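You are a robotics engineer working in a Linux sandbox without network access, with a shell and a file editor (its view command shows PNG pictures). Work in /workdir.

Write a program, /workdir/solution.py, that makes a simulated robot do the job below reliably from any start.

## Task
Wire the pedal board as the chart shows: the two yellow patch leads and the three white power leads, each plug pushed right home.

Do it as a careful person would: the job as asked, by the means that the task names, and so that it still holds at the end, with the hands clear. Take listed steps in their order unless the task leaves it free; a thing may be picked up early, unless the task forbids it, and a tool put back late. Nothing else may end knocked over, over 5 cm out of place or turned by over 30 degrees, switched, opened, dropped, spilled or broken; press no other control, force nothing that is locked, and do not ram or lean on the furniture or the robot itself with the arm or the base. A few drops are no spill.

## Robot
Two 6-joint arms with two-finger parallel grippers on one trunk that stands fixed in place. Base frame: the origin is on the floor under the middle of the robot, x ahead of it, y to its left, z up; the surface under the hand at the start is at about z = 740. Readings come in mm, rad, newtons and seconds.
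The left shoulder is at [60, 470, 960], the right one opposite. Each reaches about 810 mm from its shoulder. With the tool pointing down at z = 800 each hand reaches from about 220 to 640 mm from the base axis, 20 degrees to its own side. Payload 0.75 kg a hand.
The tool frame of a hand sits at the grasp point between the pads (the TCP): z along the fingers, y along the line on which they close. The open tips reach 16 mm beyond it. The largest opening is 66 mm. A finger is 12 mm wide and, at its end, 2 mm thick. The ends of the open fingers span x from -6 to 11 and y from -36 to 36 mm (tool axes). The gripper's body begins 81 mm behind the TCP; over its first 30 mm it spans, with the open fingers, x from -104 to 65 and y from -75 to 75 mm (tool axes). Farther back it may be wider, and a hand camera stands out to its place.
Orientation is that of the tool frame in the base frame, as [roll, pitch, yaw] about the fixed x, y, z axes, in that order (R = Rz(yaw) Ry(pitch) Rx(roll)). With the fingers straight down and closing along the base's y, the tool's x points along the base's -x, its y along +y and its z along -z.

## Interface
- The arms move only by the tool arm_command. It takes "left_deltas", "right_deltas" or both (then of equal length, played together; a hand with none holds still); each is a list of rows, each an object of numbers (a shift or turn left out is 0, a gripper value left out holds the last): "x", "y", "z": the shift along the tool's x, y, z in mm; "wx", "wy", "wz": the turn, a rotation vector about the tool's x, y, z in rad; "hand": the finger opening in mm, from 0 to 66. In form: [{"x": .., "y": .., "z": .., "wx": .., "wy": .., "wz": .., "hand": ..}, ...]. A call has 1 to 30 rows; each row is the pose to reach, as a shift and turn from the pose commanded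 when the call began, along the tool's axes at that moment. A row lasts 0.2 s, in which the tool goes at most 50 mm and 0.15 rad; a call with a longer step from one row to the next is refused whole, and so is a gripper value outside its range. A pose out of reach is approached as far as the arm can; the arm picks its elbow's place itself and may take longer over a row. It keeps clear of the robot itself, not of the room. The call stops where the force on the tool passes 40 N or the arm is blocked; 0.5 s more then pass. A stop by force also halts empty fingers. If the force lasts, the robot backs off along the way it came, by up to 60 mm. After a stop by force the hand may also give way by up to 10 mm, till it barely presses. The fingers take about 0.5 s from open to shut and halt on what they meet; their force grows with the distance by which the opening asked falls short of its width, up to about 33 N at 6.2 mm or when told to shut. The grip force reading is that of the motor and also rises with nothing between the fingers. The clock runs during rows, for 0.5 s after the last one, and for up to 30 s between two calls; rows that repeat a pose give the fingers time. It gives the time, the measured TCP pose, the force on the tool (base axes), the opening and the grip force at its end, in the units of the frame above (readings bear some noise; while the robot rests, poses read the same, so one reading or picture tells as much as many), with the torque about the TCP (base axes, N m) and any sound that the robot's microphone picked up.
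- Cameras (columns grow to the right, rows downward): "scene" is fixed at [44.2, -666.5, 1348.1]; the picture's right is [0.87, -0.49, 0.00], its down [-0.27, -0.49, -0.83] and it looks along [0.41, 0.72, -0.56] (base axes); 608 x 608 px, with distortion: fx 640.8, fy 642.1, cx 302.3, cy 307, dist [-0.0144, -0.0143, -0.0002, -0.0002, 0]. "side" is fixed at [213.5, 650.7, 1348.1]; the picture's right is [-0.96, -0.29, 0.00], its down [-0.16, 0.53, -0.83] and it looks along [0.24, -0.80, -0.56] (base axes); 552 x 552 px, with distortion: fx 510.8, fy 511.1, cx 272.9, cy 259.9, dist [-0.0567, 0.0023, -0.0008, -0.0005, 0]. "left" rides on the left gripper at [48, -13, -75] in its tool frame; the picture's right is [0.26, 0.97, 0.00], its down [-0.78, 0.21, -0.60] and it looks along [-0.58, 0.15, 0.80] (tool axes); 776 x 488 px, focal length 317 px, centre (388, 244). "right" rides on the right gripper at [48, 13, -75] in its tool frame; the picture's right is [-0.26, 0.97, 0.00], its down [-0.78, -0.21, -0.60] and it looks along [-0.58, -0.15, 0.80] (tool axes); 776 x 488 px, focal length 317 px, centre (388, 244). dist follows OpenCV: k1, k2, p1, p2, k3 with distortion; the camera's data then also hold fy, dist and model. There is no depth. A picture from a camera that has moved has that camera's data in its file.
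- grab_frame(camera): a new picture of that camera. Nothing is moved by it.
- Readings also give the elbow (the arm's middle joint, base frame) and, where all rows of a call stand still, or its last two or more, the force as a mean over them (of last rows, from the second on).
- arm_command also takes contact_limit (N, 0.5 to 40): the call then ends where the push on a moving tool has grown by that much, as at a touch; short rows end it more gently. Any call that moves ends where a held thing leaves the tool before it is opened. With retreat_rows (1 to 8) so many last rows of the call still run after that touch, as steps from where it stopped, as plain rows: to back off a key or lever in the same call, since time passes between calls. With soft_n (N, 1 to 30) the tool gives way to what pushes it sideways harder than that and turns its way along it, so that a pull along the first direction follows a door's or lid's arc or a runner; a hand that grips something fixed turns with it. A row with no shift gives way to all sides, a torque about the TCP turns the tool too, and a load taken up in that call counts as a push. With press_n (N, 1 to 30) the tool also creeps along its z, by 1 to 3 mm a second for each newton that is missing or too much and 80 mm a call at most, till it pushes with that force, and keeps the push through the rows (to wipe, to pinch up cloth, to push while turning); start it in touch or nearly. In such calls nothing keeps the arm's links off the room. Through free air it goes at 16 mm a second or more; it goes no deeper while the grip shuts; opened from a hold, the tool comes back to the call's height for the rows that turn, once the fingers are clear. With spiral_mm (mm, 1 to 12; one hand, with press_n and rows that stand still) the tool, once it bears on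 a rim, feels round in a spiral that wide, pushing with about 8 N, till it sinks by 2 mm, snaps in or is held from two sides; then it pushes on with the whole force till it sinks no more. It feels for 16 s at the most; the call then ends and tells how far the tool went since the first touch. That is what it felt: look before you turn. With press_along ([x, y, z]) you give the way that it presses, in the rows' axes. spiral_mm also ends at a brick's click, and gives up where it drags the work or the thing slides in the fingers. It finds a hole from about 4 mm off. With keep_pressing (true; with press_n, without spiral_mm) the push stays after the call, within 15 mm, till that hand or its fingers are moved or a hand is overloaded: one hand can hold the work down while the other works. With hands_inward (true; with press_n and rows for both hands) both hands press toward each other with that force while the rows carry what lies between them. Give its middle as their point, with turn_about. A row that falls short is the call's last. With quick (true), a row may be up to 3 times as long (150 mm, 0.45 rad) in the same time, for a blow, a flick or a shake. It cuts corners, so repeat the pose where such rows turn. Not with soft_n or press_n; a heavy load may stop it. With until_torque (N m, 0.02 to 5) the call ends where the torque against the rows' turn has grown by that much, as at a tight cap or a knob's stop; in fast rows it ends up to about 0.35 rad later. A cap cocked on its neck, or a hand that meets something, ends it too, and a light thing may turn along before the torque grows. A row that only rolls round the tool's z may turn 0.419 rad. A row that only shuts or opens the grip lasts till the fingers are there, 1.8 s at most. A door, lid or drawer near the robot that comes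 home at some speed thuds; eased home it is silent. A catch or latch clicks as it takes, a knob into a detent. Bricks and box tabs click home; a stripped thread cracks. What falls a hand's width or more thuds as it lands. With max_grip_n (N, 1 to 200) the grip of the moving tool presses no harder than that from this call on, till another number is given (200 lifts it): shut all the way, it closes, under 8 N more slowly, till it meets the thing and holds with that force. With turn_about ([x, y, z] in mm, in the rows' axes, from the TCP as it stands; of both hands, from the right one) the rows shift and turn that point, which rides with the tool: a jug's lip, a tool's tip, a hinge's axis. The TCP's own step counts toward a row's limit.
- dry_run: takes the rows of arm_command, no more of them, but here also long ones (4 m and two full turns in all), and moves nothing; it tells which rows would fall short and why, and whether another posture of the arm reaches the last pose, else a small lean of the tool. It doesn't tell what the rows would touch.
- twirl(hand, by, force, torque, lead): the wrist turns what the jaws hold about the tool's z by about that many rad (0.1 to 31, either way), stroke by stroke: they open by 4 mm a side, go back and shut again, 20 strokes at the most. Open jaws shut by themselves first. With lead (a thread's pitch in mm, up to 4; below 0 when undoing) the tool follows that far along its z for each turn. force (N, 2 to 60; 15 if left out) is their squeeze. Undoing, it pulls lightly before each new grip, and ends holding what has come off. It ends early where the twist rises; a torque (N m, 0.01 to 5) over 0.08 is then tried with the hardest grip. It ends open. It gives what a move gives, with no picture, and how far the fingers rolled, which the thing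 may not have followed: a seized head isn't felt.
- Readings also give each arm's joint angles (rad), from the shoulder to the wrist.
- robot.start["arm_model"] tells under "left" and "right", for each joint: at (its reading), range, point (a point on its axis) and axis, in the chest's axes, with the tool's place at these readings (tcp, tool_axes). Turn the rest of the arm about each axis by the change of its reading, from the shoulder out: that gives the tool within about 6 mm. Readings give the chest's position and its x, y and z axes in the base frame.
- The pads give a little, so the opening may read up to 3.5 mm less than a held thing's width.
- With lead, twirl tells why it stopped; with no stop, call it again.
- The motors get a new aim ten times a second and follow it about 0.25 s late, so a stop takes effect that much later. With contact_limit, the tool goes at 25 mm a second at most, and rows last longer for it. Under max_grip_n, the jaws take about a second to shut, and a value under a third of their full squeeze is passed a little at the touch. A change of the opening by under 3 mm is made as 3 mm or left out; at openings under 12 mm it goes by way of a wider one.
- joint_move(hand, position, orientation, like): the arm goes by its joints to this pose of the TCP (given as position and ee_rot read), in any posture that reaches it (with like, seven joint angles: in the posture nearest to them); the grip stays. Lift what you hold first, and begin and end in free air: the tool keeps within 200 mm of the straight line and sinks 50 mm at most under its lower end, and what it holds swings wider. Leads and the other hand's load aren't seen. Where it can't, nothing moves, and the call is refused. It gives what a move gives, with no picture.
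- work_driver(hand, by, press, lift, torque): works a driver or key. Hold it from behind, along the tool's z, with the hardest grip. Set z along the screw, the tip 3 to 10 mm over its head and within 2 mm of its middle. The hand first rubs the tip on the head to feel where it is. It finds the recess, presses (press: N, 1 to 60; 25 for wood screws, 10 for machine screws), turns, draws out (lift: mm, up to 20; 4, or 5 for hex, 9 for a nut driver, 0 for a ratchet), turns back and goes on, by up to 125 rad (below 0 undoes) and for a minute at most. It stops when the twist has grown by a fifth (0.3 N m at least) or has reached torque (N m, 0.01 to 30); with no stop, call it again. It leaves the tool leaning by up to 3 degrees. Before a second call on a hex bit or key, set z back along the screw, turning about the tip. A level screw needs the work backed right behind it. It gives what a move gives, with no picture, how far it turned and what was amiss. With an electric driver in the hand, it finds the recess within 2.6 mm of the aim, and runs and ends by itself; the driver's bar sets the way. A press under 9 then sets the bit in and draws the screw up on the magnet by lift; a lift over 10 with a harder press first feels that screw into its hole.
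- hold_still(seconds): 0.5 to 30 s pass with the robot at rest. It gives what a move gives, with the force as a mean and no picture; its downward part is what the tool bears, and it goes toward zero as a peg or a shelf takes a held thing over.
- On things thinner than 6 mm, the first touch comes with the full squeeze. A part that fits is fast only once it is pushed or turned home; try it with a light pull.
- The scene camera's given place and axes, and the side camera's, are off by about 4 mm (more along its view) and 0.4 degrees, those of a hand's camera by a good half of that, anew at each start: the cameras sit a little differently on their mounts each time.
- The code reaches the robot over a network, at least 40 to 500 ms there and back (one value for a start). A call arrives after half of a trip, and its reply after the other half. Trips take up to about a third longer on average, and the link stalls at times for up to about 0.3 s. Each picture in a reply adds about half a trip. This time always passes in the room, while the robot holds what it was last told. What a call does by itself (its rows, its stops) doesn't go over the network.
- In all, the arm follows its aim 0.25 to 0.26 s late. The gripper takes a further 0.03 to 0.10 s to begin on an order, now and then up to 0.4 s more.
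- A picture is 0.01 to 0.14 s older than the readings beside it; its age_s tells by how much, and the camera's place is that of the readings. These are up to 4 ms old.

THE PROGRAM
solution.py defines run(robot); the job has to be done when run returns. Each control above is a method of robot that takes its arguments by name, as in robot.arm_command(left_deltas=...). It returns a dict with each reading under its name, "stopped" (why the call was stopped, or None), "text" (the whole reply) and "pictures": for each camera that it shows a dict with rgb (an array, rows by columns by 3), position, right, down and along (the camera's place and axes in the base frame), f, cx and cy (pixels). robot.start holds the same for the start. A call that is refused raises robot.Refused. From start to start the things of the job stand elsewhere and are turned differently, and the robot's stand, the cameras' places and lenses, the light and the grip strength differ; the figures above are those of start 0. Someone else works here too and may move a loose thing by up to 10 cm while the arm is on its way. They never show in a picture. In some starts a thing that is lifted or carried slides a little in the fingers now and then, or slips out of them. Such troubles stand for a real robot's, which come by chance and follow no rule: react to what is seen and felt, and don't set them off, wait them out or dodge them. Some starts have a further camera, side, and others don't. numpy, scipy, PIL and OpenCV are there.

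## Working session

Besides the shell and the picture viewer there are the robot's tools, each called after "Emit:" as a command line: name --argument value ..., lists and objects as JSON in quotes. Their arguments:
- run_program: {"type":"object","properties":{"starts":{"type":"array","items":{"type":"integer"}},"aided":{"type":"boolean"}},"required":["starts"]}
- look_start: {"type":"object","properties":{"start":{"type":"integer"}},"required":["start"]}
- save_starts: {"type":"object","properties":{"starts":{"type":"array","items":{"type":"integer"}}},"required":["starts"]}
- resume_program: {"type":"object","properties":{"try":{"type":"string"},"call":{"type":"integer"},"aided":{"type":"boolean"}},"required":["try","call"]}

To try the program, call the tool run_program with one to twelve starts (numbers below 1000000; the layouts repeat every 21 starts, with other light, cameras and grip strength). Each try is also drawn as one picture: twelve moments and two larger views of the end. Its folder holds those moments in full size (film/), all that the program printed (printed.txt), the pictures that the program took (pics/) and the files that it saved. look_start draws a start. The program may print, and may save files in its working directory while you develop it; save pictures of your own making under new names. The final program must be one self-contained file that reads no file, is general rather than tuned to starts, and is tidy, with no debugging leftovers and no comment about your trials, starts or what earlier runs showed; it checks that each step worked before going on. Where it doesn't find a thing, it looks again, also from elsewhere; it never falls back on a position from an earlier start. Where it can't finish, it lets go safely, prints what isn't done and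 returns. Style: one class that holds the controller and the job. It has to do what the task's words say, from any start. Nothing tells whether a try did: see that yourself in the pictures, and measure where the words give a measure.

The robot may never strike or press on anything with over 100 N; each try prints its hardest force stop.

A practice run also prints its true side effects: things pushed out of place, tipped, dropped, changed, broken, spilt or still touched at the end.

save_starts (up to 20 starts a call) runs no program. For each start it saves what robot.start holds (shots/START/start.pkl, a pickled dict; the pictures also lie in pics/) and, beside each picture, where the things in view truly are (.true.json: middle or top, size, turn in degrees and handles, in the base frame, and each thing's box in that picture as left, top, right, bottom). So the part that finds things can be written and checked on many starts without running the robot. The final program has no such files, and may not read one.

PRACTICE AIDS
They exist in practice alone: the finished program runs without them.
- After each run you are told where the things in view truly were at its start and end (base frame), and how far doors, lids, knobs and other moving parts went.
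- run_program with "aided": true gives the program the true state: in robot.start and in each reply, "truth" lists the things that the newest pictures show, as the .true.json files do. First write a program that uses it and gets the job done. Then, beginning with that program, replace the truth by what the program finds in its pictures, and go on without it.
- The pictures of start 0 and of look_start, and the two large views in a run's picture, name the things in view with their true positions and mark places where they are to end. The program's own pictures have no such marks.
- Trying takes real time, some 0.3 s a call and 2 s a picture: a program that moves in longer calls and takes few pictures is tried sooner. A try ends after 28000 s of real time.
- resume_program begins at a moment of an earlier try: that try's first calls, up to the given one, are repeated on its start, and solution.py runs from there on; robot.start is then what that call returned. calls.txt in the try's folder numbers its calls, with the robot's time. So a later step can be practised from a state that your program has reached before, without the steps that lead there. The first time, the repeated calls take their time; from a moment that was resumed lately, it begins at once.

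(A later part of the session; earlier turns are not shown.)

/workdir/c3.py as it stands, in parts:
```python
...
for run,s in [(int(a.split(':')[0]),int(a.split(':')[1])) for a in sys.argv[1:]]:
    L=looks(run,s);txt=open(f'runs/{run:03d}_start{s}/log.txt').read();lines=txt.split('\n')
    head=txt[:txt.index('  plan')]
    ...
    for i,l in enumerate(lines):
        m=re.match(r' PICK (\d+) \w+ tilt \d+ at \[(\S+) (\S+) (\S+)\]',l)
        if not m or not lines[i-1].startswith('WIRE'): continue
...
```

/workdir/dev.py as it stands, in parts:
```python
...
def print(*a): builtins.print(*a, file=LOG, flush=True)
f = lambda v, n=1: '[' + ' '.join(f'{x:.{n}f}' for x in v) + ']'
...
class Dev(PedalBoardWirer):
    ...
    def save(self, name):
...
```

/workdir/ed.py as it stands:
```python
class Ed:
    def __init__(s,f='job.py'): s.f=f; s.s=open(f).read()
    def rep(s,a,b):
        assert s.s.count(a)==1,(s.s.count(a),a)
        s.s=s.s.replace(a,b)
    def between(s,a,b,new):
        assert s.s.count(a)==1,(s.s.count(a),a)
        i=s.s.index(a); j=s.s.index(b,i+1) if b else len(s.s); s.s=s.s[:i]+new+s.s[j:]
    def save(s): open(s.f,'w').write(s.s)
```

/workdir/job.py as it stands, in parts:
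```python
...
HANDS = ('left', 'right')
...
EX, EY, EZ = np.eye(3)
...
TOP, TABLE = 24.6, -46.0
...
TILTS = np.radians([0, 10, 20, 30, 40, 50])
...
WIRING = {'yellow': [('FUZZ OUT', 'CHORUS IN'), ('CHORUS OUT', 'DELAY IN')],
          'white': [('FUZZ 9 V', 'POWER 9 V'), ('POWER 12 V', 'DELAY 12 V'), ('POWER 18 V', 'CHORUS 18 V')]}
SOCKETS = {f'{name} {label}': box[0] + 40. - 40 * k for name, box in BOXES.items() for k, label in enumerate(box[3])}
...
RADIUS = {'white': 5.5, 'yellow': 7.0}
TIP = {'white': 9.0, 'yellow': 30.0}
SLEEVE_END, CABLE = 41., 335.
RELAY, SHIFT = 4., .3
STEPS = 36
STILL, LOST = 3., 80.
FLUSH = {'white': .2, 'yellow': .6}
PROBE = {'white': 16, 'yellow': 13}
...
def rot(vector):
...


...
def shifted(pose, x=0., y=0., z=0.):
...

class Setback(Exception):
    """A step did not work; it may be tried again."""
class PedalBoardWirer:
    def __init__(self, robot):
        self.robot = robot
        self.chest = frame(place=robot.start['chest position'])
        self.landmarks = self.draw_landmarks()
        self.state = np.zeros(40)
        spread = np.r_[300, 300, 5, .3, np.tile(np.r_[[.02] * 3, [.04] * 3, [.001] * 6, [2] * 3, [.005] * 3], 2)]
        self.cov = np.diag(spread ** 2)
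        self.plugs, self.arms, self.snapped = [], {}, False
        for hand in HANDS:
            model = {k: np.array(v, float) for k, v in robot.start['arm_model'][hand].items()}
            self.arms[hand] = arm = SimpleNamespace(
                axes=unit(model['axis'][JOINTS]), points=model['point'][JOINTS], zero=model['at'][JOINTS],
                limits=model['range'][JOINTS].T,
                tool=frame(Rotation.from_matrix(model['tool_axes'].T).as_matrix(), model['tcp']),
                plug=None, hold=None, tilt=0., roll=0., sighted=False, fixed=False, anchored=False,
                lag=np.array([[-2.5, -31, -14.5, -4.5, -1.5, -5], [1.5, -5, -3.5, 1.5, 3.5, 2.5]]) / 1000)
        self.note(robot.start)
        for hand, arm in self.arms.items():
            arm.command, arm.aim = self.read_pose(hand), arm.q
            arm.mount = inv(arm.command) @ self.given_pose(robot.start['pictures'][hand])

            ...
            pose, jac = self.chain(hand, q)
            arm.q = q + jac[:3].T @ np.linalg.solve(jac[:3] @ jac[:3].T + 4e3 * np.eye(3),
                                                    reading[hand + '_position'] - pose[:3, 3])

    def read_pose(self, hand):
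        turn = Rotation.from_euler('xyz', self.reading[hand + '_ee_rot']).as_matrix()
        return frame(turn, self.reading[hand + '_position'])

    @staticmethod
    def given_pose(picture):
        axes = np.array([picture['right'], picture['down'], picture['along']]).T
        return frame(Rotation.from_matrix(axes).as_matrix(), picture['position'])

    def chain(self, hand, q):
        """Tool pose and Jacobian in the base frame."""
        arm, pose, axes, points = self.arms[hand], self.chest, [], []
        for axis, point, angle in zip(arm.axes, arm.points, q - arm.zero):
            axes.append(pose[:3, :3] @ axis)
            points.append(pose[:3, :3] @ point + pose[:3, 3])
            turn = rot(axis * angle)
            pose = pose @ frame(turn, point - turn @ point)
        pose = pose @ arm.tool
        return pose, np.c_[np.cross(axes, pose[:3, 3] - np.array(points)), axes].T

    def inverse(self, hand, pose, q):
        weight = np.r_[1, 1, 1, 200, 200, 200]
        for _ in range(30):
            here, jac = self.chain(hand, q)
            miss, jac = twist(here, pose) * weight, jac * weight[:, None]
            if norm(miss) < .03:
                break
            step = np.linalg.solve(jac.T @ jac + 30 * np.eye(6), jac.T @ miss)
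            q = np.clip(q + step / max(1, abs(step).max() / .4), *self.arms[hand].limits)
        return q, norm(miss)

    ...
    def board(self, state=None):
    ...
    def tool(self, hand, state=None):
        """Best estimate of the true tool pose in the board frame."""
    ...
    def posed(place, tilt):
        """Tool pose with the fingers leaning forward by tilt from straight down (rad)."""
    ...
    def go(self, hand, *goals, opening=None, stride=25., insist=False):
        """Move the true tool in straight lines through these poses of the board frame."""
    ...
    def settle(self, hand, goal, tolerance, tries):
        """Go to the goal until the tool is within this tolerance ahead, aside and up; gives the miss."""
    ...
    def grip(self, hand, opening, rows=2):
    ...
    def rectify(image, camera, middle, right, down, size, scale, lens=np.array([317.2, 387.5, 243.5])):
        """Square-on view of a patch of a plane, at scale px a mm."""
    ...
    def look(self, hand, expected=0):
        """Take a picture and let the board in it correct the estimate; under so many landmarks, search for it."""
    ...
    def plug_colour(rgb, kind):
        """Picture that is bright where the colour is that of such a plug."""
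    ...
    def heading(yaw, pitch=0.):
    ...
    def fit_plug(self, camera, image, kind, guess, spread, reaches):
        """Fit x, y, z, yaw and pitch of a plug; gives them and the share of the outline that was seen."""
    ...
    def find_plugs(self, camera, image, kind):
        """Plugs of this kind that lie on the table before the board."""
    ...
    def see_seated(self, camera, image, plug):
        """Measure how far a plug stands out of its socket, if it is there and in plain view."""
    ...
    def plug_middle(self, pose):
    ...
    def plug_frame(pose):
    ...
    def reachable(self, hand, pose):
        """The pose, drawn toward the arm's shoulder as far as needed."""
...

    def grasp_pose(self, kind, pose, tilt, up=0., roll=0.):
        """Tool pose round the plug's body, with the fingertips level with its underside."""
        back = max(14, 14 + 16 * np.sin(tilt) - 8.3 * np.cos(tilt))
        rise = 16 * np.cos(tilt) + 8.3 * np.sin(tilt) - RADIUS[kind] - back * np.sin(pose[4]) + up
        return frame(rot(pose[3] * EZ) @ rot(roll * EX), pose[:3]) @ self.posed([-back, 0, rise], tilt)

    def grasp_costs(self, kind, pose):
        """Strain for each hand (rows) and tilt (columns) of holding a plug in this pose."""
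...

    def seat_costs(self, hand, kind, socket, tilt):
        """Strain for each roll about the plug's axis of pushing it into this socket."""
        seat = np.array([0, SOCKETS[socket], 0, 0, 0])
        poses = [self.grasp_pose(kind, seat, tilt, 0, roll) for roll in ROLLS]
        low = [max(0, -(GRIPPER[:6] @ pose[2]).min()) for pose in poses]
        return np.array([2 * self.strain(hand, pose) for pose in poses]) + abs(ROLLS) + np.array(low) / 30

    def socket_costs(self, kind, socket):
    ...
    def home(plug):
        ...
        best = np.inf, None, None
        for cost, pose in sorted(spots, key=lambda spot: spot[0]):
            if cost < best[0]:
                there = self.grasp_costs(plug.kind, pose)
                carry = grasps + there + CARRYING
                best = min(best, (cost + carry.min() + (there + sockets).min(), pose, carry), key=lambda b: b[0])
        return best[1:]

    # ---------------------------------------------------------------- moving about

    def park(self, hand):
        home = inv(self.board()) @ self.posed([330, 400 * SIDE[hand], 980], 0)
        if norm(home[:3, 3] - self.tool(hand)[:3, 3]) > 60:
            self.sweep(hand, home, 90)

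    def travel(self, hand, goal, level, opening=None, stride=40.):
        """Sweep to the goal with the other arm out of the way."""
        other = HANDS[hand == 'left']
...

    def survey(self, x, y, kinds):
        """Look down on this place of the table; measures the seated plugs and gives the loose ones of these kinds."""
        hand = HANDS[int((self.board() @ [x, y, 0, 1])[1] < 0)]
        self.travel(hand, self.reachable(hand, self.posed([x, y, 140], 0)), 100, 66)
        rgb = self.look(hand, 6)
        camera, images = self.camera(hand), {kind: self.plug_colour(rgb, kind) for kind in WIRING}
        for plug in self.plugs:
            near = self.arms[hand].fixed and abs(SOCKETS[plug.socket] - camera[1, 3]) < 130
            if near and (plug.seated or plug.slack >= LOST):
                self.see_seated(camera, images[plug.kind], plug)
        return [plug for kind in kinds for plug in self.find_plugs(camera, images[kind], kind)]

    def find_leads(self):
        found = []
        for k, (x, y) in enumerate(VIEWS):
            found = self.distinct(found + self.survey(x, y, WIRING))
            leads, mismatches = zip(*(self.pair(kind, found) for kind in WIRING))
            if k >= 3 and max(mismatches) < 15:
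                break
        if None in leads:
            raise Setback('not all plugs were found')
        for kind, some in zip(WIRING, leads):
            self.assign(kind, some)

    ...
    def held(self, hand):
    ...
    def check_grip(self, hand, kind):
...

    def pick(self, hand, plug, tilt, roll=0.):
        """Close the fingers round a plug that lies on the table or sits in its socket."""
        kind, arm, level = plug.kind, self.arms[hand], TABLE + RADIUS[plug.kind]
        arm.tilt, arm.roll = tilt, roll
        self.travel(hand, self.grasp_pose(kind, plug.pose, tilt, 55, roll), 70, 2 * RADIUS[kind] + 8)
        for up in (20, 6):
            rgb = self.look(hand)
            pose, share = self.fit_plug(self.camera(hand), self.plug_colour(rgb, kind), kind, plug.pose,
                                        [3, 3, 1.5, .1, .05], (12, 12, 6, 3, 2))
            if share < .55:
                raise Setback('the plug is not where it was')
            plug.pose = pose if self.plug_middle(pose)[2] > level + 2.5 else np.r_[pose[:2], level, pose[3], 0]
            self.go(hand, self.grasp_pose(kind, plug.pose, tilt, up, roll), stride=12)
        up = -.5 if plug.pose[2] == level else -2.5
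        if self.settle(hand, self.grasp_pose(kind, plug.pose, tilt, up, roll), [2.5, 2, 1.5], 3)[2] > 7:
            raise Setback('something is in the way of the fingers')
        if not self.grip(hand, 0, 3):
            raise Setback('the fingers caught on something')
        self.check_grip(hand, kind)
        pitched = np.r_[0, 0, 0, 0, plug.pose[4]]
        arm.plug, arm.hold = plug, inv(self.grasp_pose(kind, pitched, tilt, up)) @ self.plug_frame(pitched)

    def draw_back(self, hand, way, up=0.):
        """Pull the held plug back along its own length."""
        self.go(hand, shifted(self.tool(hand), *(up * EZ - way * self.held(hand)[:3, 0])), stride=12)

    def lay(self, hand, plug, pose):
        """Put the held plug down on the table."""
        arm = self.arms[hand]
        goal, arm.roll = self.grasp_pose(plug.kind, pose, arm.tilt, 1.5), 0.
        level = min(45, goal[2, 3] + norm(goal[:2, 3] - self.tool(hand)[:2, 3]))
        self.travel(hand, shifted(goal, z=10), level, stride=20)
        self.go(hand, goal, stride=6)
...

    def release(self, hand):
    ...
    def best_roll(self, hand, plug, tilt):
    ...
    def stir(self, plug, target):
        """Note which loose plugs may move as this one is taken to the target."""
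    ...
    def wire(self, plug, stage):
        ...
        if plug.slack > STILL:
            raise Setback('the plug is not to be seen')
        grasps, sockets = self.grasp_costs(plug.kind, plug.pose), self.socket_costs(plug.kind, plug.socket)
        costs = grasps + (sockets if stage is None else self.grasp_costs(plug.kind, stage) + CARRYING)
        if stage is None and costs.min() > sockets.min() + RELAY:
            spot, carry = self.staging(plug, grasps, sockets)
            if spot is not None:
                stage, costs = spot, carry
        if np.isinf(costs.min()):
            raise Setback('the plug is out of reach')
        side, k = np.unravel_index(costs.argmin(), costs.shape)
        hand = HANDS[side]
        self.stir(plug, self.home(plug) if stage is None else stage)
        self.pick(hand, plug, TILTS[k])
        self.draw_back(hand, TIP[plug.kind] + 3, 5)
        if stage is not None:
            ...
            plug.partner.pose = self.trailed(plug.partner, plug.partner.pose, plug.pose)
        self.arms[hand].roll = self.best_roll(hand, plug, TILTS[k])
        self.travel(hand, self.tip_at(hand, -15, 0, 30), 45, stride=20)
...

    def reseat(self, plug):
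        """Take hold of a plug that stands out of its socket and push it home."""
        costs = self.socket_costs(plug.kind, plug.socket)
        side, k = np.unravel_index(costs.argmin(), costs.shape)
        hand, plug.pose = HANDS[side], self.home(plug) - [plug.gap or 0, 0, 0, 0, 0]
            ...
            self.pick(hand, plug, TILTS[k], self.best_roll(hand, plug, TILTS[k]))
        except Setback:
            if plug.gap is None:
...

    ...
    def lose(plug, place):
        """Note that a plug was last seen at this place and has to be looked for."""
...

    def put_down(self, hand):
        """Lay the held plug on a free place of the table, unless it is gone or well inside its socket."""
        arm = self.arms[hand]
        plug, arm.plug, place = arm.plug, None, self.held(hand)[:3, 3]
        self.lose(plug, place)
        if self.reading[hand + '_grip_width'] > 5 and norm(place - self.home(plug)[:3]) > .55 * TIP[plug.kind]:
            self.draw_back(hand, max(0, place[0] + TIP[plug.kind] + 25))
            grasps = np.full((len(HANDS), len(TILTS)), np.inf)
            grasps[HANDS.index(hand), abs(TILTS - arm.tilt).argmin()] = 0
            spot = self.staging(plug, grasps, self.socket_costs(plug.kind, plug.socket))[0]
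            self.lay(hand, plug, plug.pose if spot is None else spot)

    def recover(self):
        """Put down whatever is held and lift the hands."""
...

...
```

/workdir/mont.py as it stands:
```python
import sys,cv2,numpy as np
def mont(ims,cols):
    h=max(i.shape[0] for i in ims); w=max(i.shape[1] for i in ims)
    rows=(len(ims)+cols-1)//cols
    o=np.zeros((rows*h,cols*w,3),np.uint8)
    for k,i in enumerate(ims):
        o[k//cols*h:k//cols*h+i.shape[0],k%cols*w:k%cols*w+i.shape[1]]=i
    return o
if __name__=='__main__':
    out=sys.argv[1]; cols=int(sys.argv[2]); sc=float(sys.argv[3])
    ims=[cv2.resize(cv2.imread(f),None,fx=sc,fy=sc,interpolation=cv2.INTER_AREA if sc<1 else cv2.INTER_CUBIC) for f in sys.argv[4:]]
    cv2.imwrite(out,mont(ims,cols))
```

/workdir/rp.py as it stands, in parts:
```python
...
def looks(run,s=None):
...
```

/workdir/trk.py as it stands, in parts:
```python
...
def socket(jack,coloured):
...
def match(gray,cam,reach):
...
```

View /workdir/tmp/m.png

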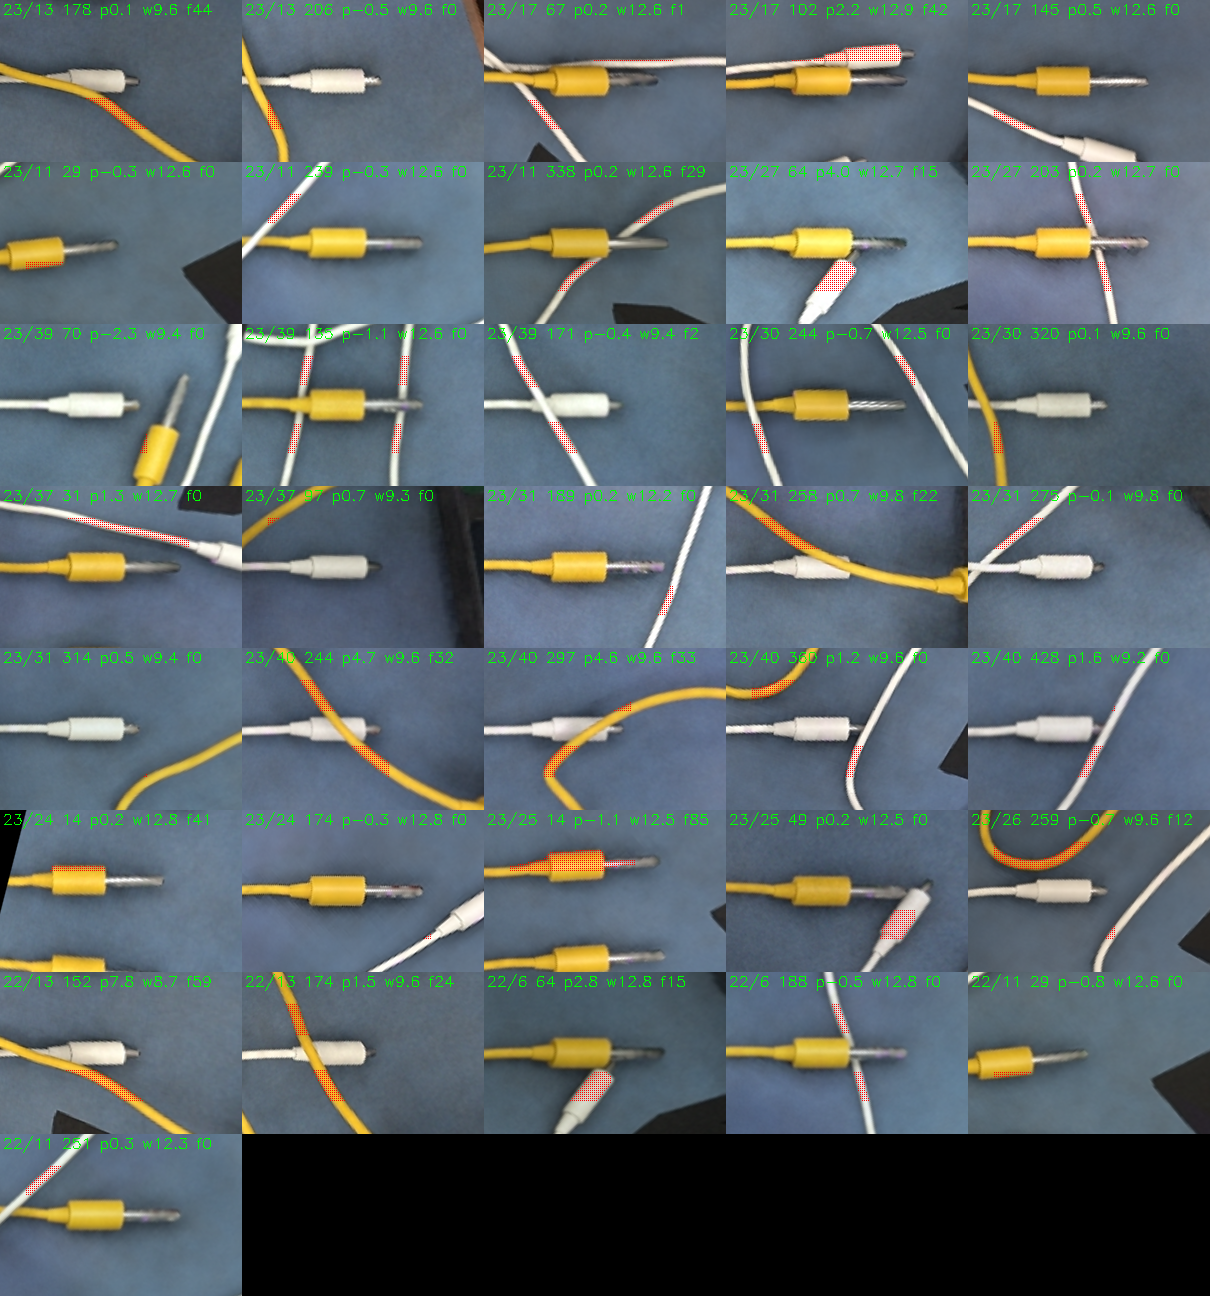

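```bash
cd /workdir && cat > e2.py <<'EOF'
from ed import Ed
e=Ed()
e.rep("STEPS = 36","STEPS = 45")
e.rep('''    def grasp_pose(self, kind, pose, tilt, up=0., roll=0.):''','''    def grasp_pose(self, kind, pose, tilt, up=0., roll=0., ahead=0.):''')
e.rep('''back = max(14, 14 + 16 * np.sin(tilt) - 8.3 * np.cos(tilt))''','''back = max(14, 14 + 16 * np.sin(tilt) - 8.3 * np.cos(tilt)) - ahead''')
e.rep('''    def seat_costs(self''','''    @staticmethod
    def cheapest(costs):
        """The hand and the tilt with the least of these costs."""
        if np.isinf(costs.min()):
            raise Setback('the plug is out of reach')
        side, k = np.unravel_index(costs.argmin(), costs.shape)
        return HANDS[side], TILTS[k]

    def seat_costs(self''')
e.rep('''    # ---------------------------------------------------------------- moving about
''','''    @staticmethod
    def in_the_way(kind, points, along, aside=0., margin=0.):
        """How many of these points, given along and across a plug, fingers would meet that come down at this place."""
        return (abs(points - [along - 15, aside]) < np.array([10, RADIUS[kind] + 8]) + margin).all(1).sum()

    def way_out(self, plug, points):
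        """Where along its length to pinch a plug that is hemmed in by these points, and the pose to slide it to."""
        kind, ways = plug.kind, []
        for ahead, along, aside in product((0, 10, -10, -19), (-45, -25, 0, 25, 45), (-25, 0, 25)):
            pose = plug.pose + np.r_[rot(plug.pose[3] * EZ) @ [along, aside, 0], 0, 0]
            swept = sum(self.in_the_way(kind, points, ahead + t * along, t * aside) for t in (0, 0, 0, .33, .67))
            left = sum(self.in_the_way(kind, points, along + 3, aside, margin) for margin in (2, 8)) / 2
            edge = max(0, pose[0] + TIP[kind] + 18, -170 - pose[0], abs(pose[1]) - 285)
            if along or aside:
                ways.append((swept + left + 5 * edge + abs(ahead) / 4 + np.hypot(along, aside) / 10, ahead, pose))
        return min(ways, key=lambda way: way[0])[1:]

    # ---------------------------------------------------------------- moving about
''')
e.between("    def survey(self","    def find_leads",'''    def overlook(self, x, y):
        """Look down on this place of the table and measure the seated plugs; gives the camera and its pictures."""
        hand = HANDS[int((self.board() @ [x, y, 0, 1])[1] < 0)]
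        self.travel(hand, self.reachable(hand, self.posed([x, y, 140], 0)), 100, 66)
        rgb = self.look(hand, 6)
        camera, images = self.camera(hand), {kind: self.plug_colour(rgb, kind) for kind in WIRING}
        for plug in self.plugs:
            near = self.arms[hand].fixed and abs(SOCKETS[plug.socket] - camera[1, 3]) < 130
            if near and (plug.seated or plug.slack >= LOST):
                self.see_seated(camera, images[plug.kind], plug)
        return camera, images

    def survey(self, x, y, kinds):
        """The loose plugs of these kinds that can be seen from over this place."""
        camera, images = self.overlook(x, y)
        return [plug for kind in kinds for plug in self.find_plugs(camera, images[kind], kind)]

    def clutter(self, plug):
        """Look down on a loose plug; gives the points of other leads near it, along and across it."""
        x, y = self.plug_middle(plug.pose)[:2]
        camera, images = self.overlook(min(x - 40, -100), y)
        pose, share = self.fit_plug(camera, images[plug.kind], plug.kind, plug.pose, [5, 5, .3, .1, .01], (10, 6, 3, 2))
        if share < SEEN:
            plug.slack = 30
            raise Setback('the plug is not where it was')
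        plug.pose, way, points = pose, self.heading(pose[3]), []
        along, aside = np.meshgrid(np.arange(-85, 86), np.arange(-50, 51))
        for kind, image in images.items():
            view = self.rectify(image, camera, pose[:3], way, np.cross(EZ, way), along.shape[::-1], 1.)
            contrast = np.median([other.score for other in self.plugs if other.kind == kind])
            bright = cv2.morphologyEx(view, cv2.MORPH_TOPHAT, np.ones((25, 25), np.uint8)) > .35 * contrast
            bright = cv2.morphologyEx(np.uint8(bright), cv2.MORPH_OPEN, np.ones((3, 3), np.uint8)) > 0
            width = RADIUS[plug.kind] + 2.5 + .6 * (kind == plug.kind) * np.maximum(0, -SLEEVE_END - along)
            points.append(np.stack([along, aside], -1)[bright & ((abs(aside) > width) | (along > TIP[plug.kind] + 5))])
        return np.vstack(points)

''')
e.rep("STILL, LOST = 3., 80.","STILL, LOST = 3., 80.\nSEEN = .5")
e.between("    def pick(self","    def draw_back",'''    def pinch(self, hand, plug, tilt, roll=0., ahead=0., leeway=7.):
        """Close the fingers round a plug that lies on the table or sits in its socket; gives their height on it."""
        kind, arm, level = plug.kind, self.arms[hand], TABLE + RADIUS[plug.kind]
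        arm.tilt, arm.roll = tilt, roll
        self.travel(hand, self.grasp_pose(kind, plug.pose, tilt, 55, roll), 70, 2 * RADIUS[kind] + 8)
        for up in (20, 6):
            rgb = self.look(hand)
            pose, share = self.fit_plug(self.camera(hand), self.plug_colour(rgb, kind), kind, plug.pose,
                                        [3, 3, 1.5, .1, .05], (12, 12, 6, 3, 2))
            if share < SEEN:
                raise Setback('the plug is not where it was')
            plug.pose = pose if self.plug_middle(pose)[2] > level + 2.5 else np.r_[pose[:2], level, pose[3], 0]
            self.go(hand, self.grasp_pose(kind, plug.pose, tilt, up, roll, ahead), stride=12)
        up = -.5 if plug.pose[2] == level else -2.5
        if self.settle(hand, self.grasp_pose(kind, plug.pose, tilt, up, roll, ahead), [2.5, 2, 1.5], 3)[2] > leeway:
            raise Setback('something is in the way of the fingers')
        if not self.grip(hand, 0, 3):
            raise Setback('the fingers caught on something')
        return up

    def pick(self, hand, plug, tilt, roll=0.):
        """Take hold of a plug by its body, noting a place on the table where it could be put back."""
        arm, kind = self.arms[hand], plug.kind
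        up = self.pinch(hand, plug, tilt, roll, leeway=7 if plug.seated or plug.turns > 2 else 3.5)
        self.check_grip(hand, kind)
        pitched = np.r_[0, 0, 0, 0, plug.pose[4]]
        arm.plug, arm.hold = plug, inv(self.grasp_pose(kind, pitched, tilt, up)) @ self.plug_frame(pitched)
        arm.source = np.r_[min(plug.pose[0], -TIP[kind] - 30), plug.pose[1], TABLE + RADIUS[kind], plug.pose[3], 0]

    def slide_out(self, plug, points):
        """Draw a plug along the table, out from under or beside the leads that lie at these points."""
        ahead, pose = self.way_out(plug, points)
        hand, tilt = self.cheapest(self.grasp_costs(plug.kind, plug.pose) + self.grasp_costs(plug.kind, pose) + TILTS)
        self.stir(plug, pose)
        self.pinch(hand, plug, tilt, ahead=ahead)
        if self.reading[hand + '_grip_width'] > 2 * RADIUS[plug.kind]:
            raise Setback('the fingers do not hold the plug alone')
        self.go(hand, shifted(self.tool(hand), *(pose - plug.pose)[:2], 1), stride=8)
        plug.pose = pose
        self.release(hand)

''')
e.rep("plug=None, hold=None, tilt=0.","plug=None, hold=None, source=None, tilt=0.")
e.rep('''            raise Setback('the plug is not to be seen')
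''','''            raise Setback('the plug is not to be seen')
        points = self.clutter(plug)
        if plug.turns % 3 and self.in_the_way(plug.kind, points, 0) > 12:
            return self.slide_out(plug, points)
''')
e.between("        if np.isinf(costs.min()):\n            raise Setback('the plug is out of reach')\n        side, k = np.unravel_index(costs.argmin(), costs.shape)\n        hand = ","        self.stir(plug, self.home","        hand, tilt = self.cheapest(costs)\n")
e.rep("self.pick(hand, plug, TILTS[k])\n","self.pick(hand, plug, tilt)\n")
e.rep("self.arms[hand].roll = self.best_roll(hand, plug, TILTS[k])","self.arms[hand].roll = self.best_roll(hand, plug, tilt)")
e.between("        costs = self.socket_costs(plug.kind, plug.socket)\n        side","        except Setback:",'''        hand, tilt = self.cheapest(self.socket_costs(plug.kind, plug.socket))
        plug.pose = self.home(plug) - [plug.gap or 0, 0, 0, 0, 0]
        try:
            self.pick(hand, plug, tilt, self.best_roll(hand, plug, tilt))
''')
e.between("    def put_down(self","    def recover",'''    def put_down(self, hand):
        """Put the held plug back on the table, unless it is gone or well inside its socket."""
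        arm = self.arms[hand]
        plug, arm.plug, place = arm.plug, None, self.held(hand)[:3, 3]
        self.lose(plug, place)
        if self.reading[hand + '_grip_width'] > 5 and norm(place - self.home(plug)[:3]) > .55 * TIP[plug.kind]:
            self.draw_back(hand, max(0, place[0] + TIP[plug.kind] + 25))
            self.lay(hand, plug, arm.source)

''')
e.save()
d=Ed('dev.py')
d.rep("    def lay(self",'''    def clutter(self, plug):
        pts = super().clutter(plug); n = self.in_the_way(plug.kind, pts, 0); print('  clutter', self.robot.n, n)
        if n:
            hand = self.robot.log[-1][2]['camera']; way = self.heading(plug.pose[3])
            V = self.rectify(self.rgb, self.camera(hand), plug.pose[:3], way, np.cross(EZ, way), (342, 202), 2.)[..., ::-1].copy()
            for a, b in pts: V[2 * (b + 50), 2 * (a + 85)] = (0, 0, 255)
            ahead, pose = self.way_out(plug, pts); s = (pose - plug.pose)[:3] @ rot(plug.pose[3] * EZ); p = np.array([2 * (ahead - 15 + 85), 100])
            if n > 12: cv2.arrowedLine(V, p, np.int32(p + 2 * s[:2]), (0, 255, 0), 2)
            cv2.putText(V, f'{self.robot.n} n{n}', (2, 14), 0, .5, (0, 255, 0), 1); cv2.imwrite(f'clut{self.robot.n:03d}.jpg', V)
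        return pts
    def slide_out(self, plug, points):
        ahead, pose = self.way_out(plug, points); print(f'! SLIDE {self.robot.n} {plug.socket} site {ahead} by', f((pose - plug.pose)[:2], 0)); return super().slide_out(plug, points)
    def lay(self''')
d.save()
EOF
python3 e2.py && cat job.py dev.py > solution.py && python3 -c "import solution" && rm -f log.txt && cat > c4.py <<'EOF'
import sys,re,glob
from rp import *
from job import *
from mont import mont
class J(PedalBoardWirer):
    def overlook(s,x,y): return s.view
ims=[];tot=0
for run,s in [(int(a.split(':')[0]),int(a.split(':')[1])) for a in sys.argv[1:]]:
    j=J.__new__(J);j.plugs=[SimpleNamespace(kind=k,score=165) for k in WIRING]
    L=looks(run,s);txt=open(f'runs/{run:03d}_start{s}/log.txt').read();lines=txt.split('\n')
    for i,l in enumerate(lines):
        m=re.match(r' PICK (\d+) \w+ tilt \d+ at \[(\S+) (\S+) (\S+)\]',l)
        if not m or not lines[i-1].startswith('WIRE'): continue
        n=int(m[1]);kind='white' if ' V ' in lines[i-1] else 'yellow'
        pose=np.array([float(m[2]),float(m[3]),TABLE+RADIUS[kind],np.radians(float(m[4])),0]);mid=j.plug_middle(pose)
        ks=[]
        for k in sorted(L,reverse=True):
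            if k>n: continue
            if L[k]['tool'][2,3]<120: break
            ks.append(k)
        if not ks: continue
        k=min(ks,key=lambda k:norm(L[k]['tool'][:2,3]-mid[:2]+[35,0]));off=L[k]['tool'][:2,3]-mid[:2]
        if abs(off[1])>45 or off[0]>15 or off[0]<-90: continue
        img=rgb(L[k]);j.view=L[k]['camera'],{c:j.plug_colour(img,c) for c in WIRING};plug=SimpleNamespace(kind=kind,pose=pose)
        try: pts=j.clutter(plug)
        except Setback: print('lost',run,s,n,k);continue
        tot+=1;pose=plug.pose;c=j.in_the_way(kind,pts,0)
        res=next(x for x in lines[i:] if 'picked' in x).split()
        if not c: continue
        way=j.heading(pose[3]);V=j.rectify(img,L[k]['camera'],pose[:3],way,np.cross(EZ,way),(342,202),2.)[...,::-1].copy()
        for a,b in pts: V[2*(b+50),2*(a+85)]=(0,0,255)
        ahead,to=j.way_out(plug,pts);d=(to-pose)[:3]@rot(pose[3]*EZ);p=np.array([2*(ahead-15+85),100])
        if c>12: cv2.arrowedLine(V,p,np.int32(p+2*d[:2]),(0,255,0),2)
        cv2.putText(V,f'{run}/{s} {n} p{res[1]} w{res[-2]} f{c} x{pose[0]:.0f}',(2,14),0,.5,(0,255,0),1);ims.append(V)
cv2.imwrite('tmp/m.png',mont(ims,4));print(len(ims),tot)
EOF
python3 c4.py 23:13 23:17 23:11 23:27 23:39 23:30 23:37 23:31 23:40 23:24 23:25 23:26 22:13 22:6 22:11
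```

```text
lost 23 11 29 4
lost 23 25 14 4
lost 22 11 29 4
12 104
```

View /workdir/tmp/m.png

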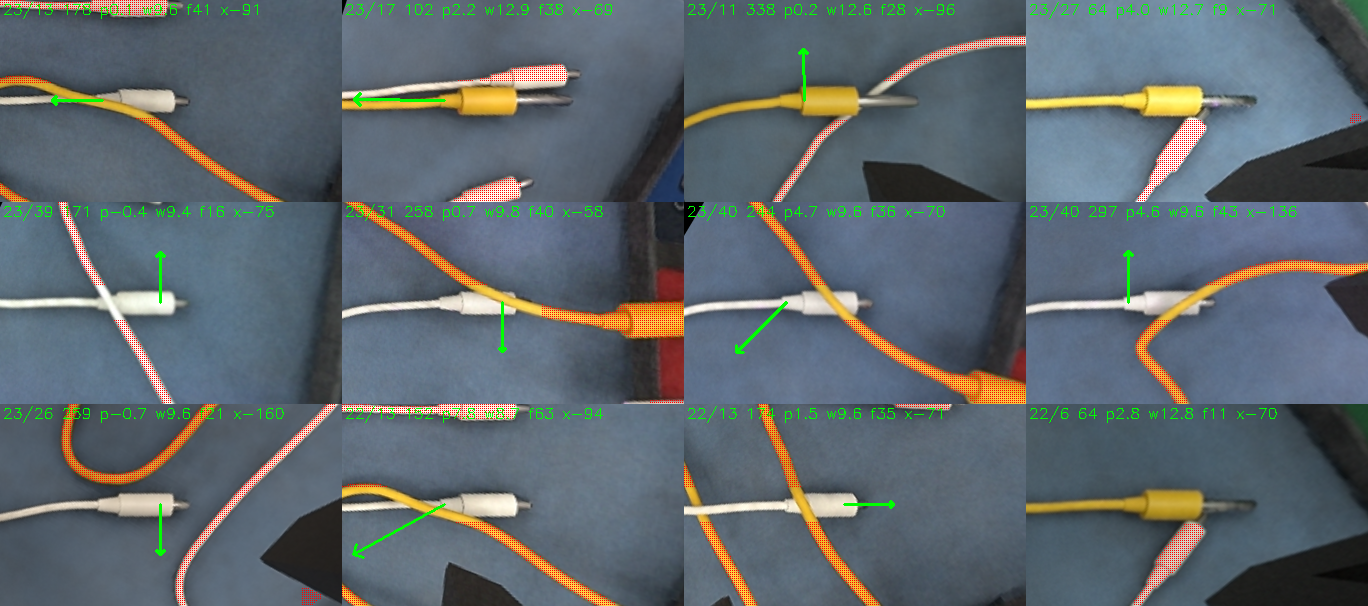

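```bash
cd /workdir && cat > e3.py <<'EOF'
from ed import Ed
e=Ed()
e.between("            width = RADIUS[plug.kind] + 2.5 +","        return np.vstack(points)",'''            points.append(np.stack([along, aside], -1)[bright & ~(own if kind == plug.kind else pin)])
''')
e.rep('''np.arange(-50, 51))
''','''np.arange(-50, 51))
        pin = (abs(aside) < 6) & (along > -3) & (along < TIP[plug.kind] + 5)
        own = pin | (abs(aside) < RADIUS[plug.kind] + 2.5 + .6 * np.maximum(0, -SLEEVE_END - along)) & (along < 5)
''')
e.rep("self.in_the_way(plug.kind, points, 0) > 12","self.in_the_way(plug.kind, points, 0) > 7")
e.save()
EOF
python3 e3.py; sed -i 's/c>12/c>7/' c4.py; sed -i 's/n > 12/n > 7/' dev.py; python3 c4.py 23:13 23:17 23:11 23:27 23:39 23:30 23:37 23:31 23:40 23:24 23:25 23:26 22:13 22:6 22:11
```

```text
lost 23 11 29 4
lost 23 25 14 4
lost 22 11 29 4
12 104
```

View /workdir/tmp/m.png

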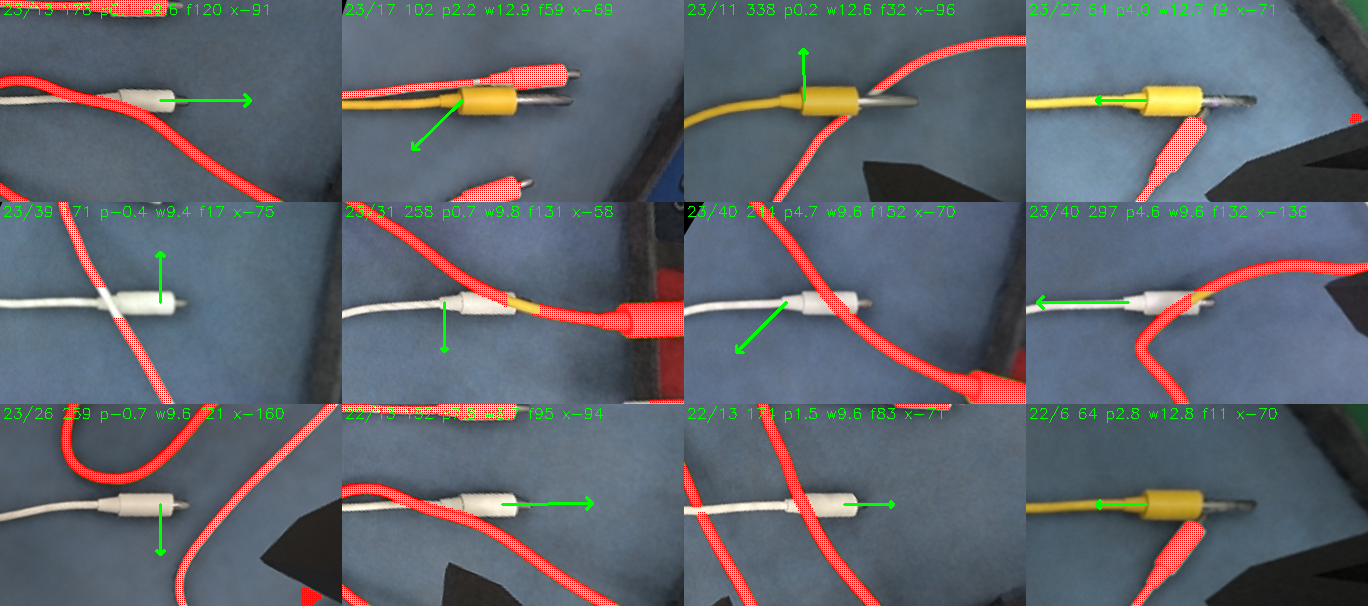

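```bash
cd /workdir && cat job.py dev.py > solution.py && python3 -c "import solution" && rm -f log.txt
```

```text
(no output)
```

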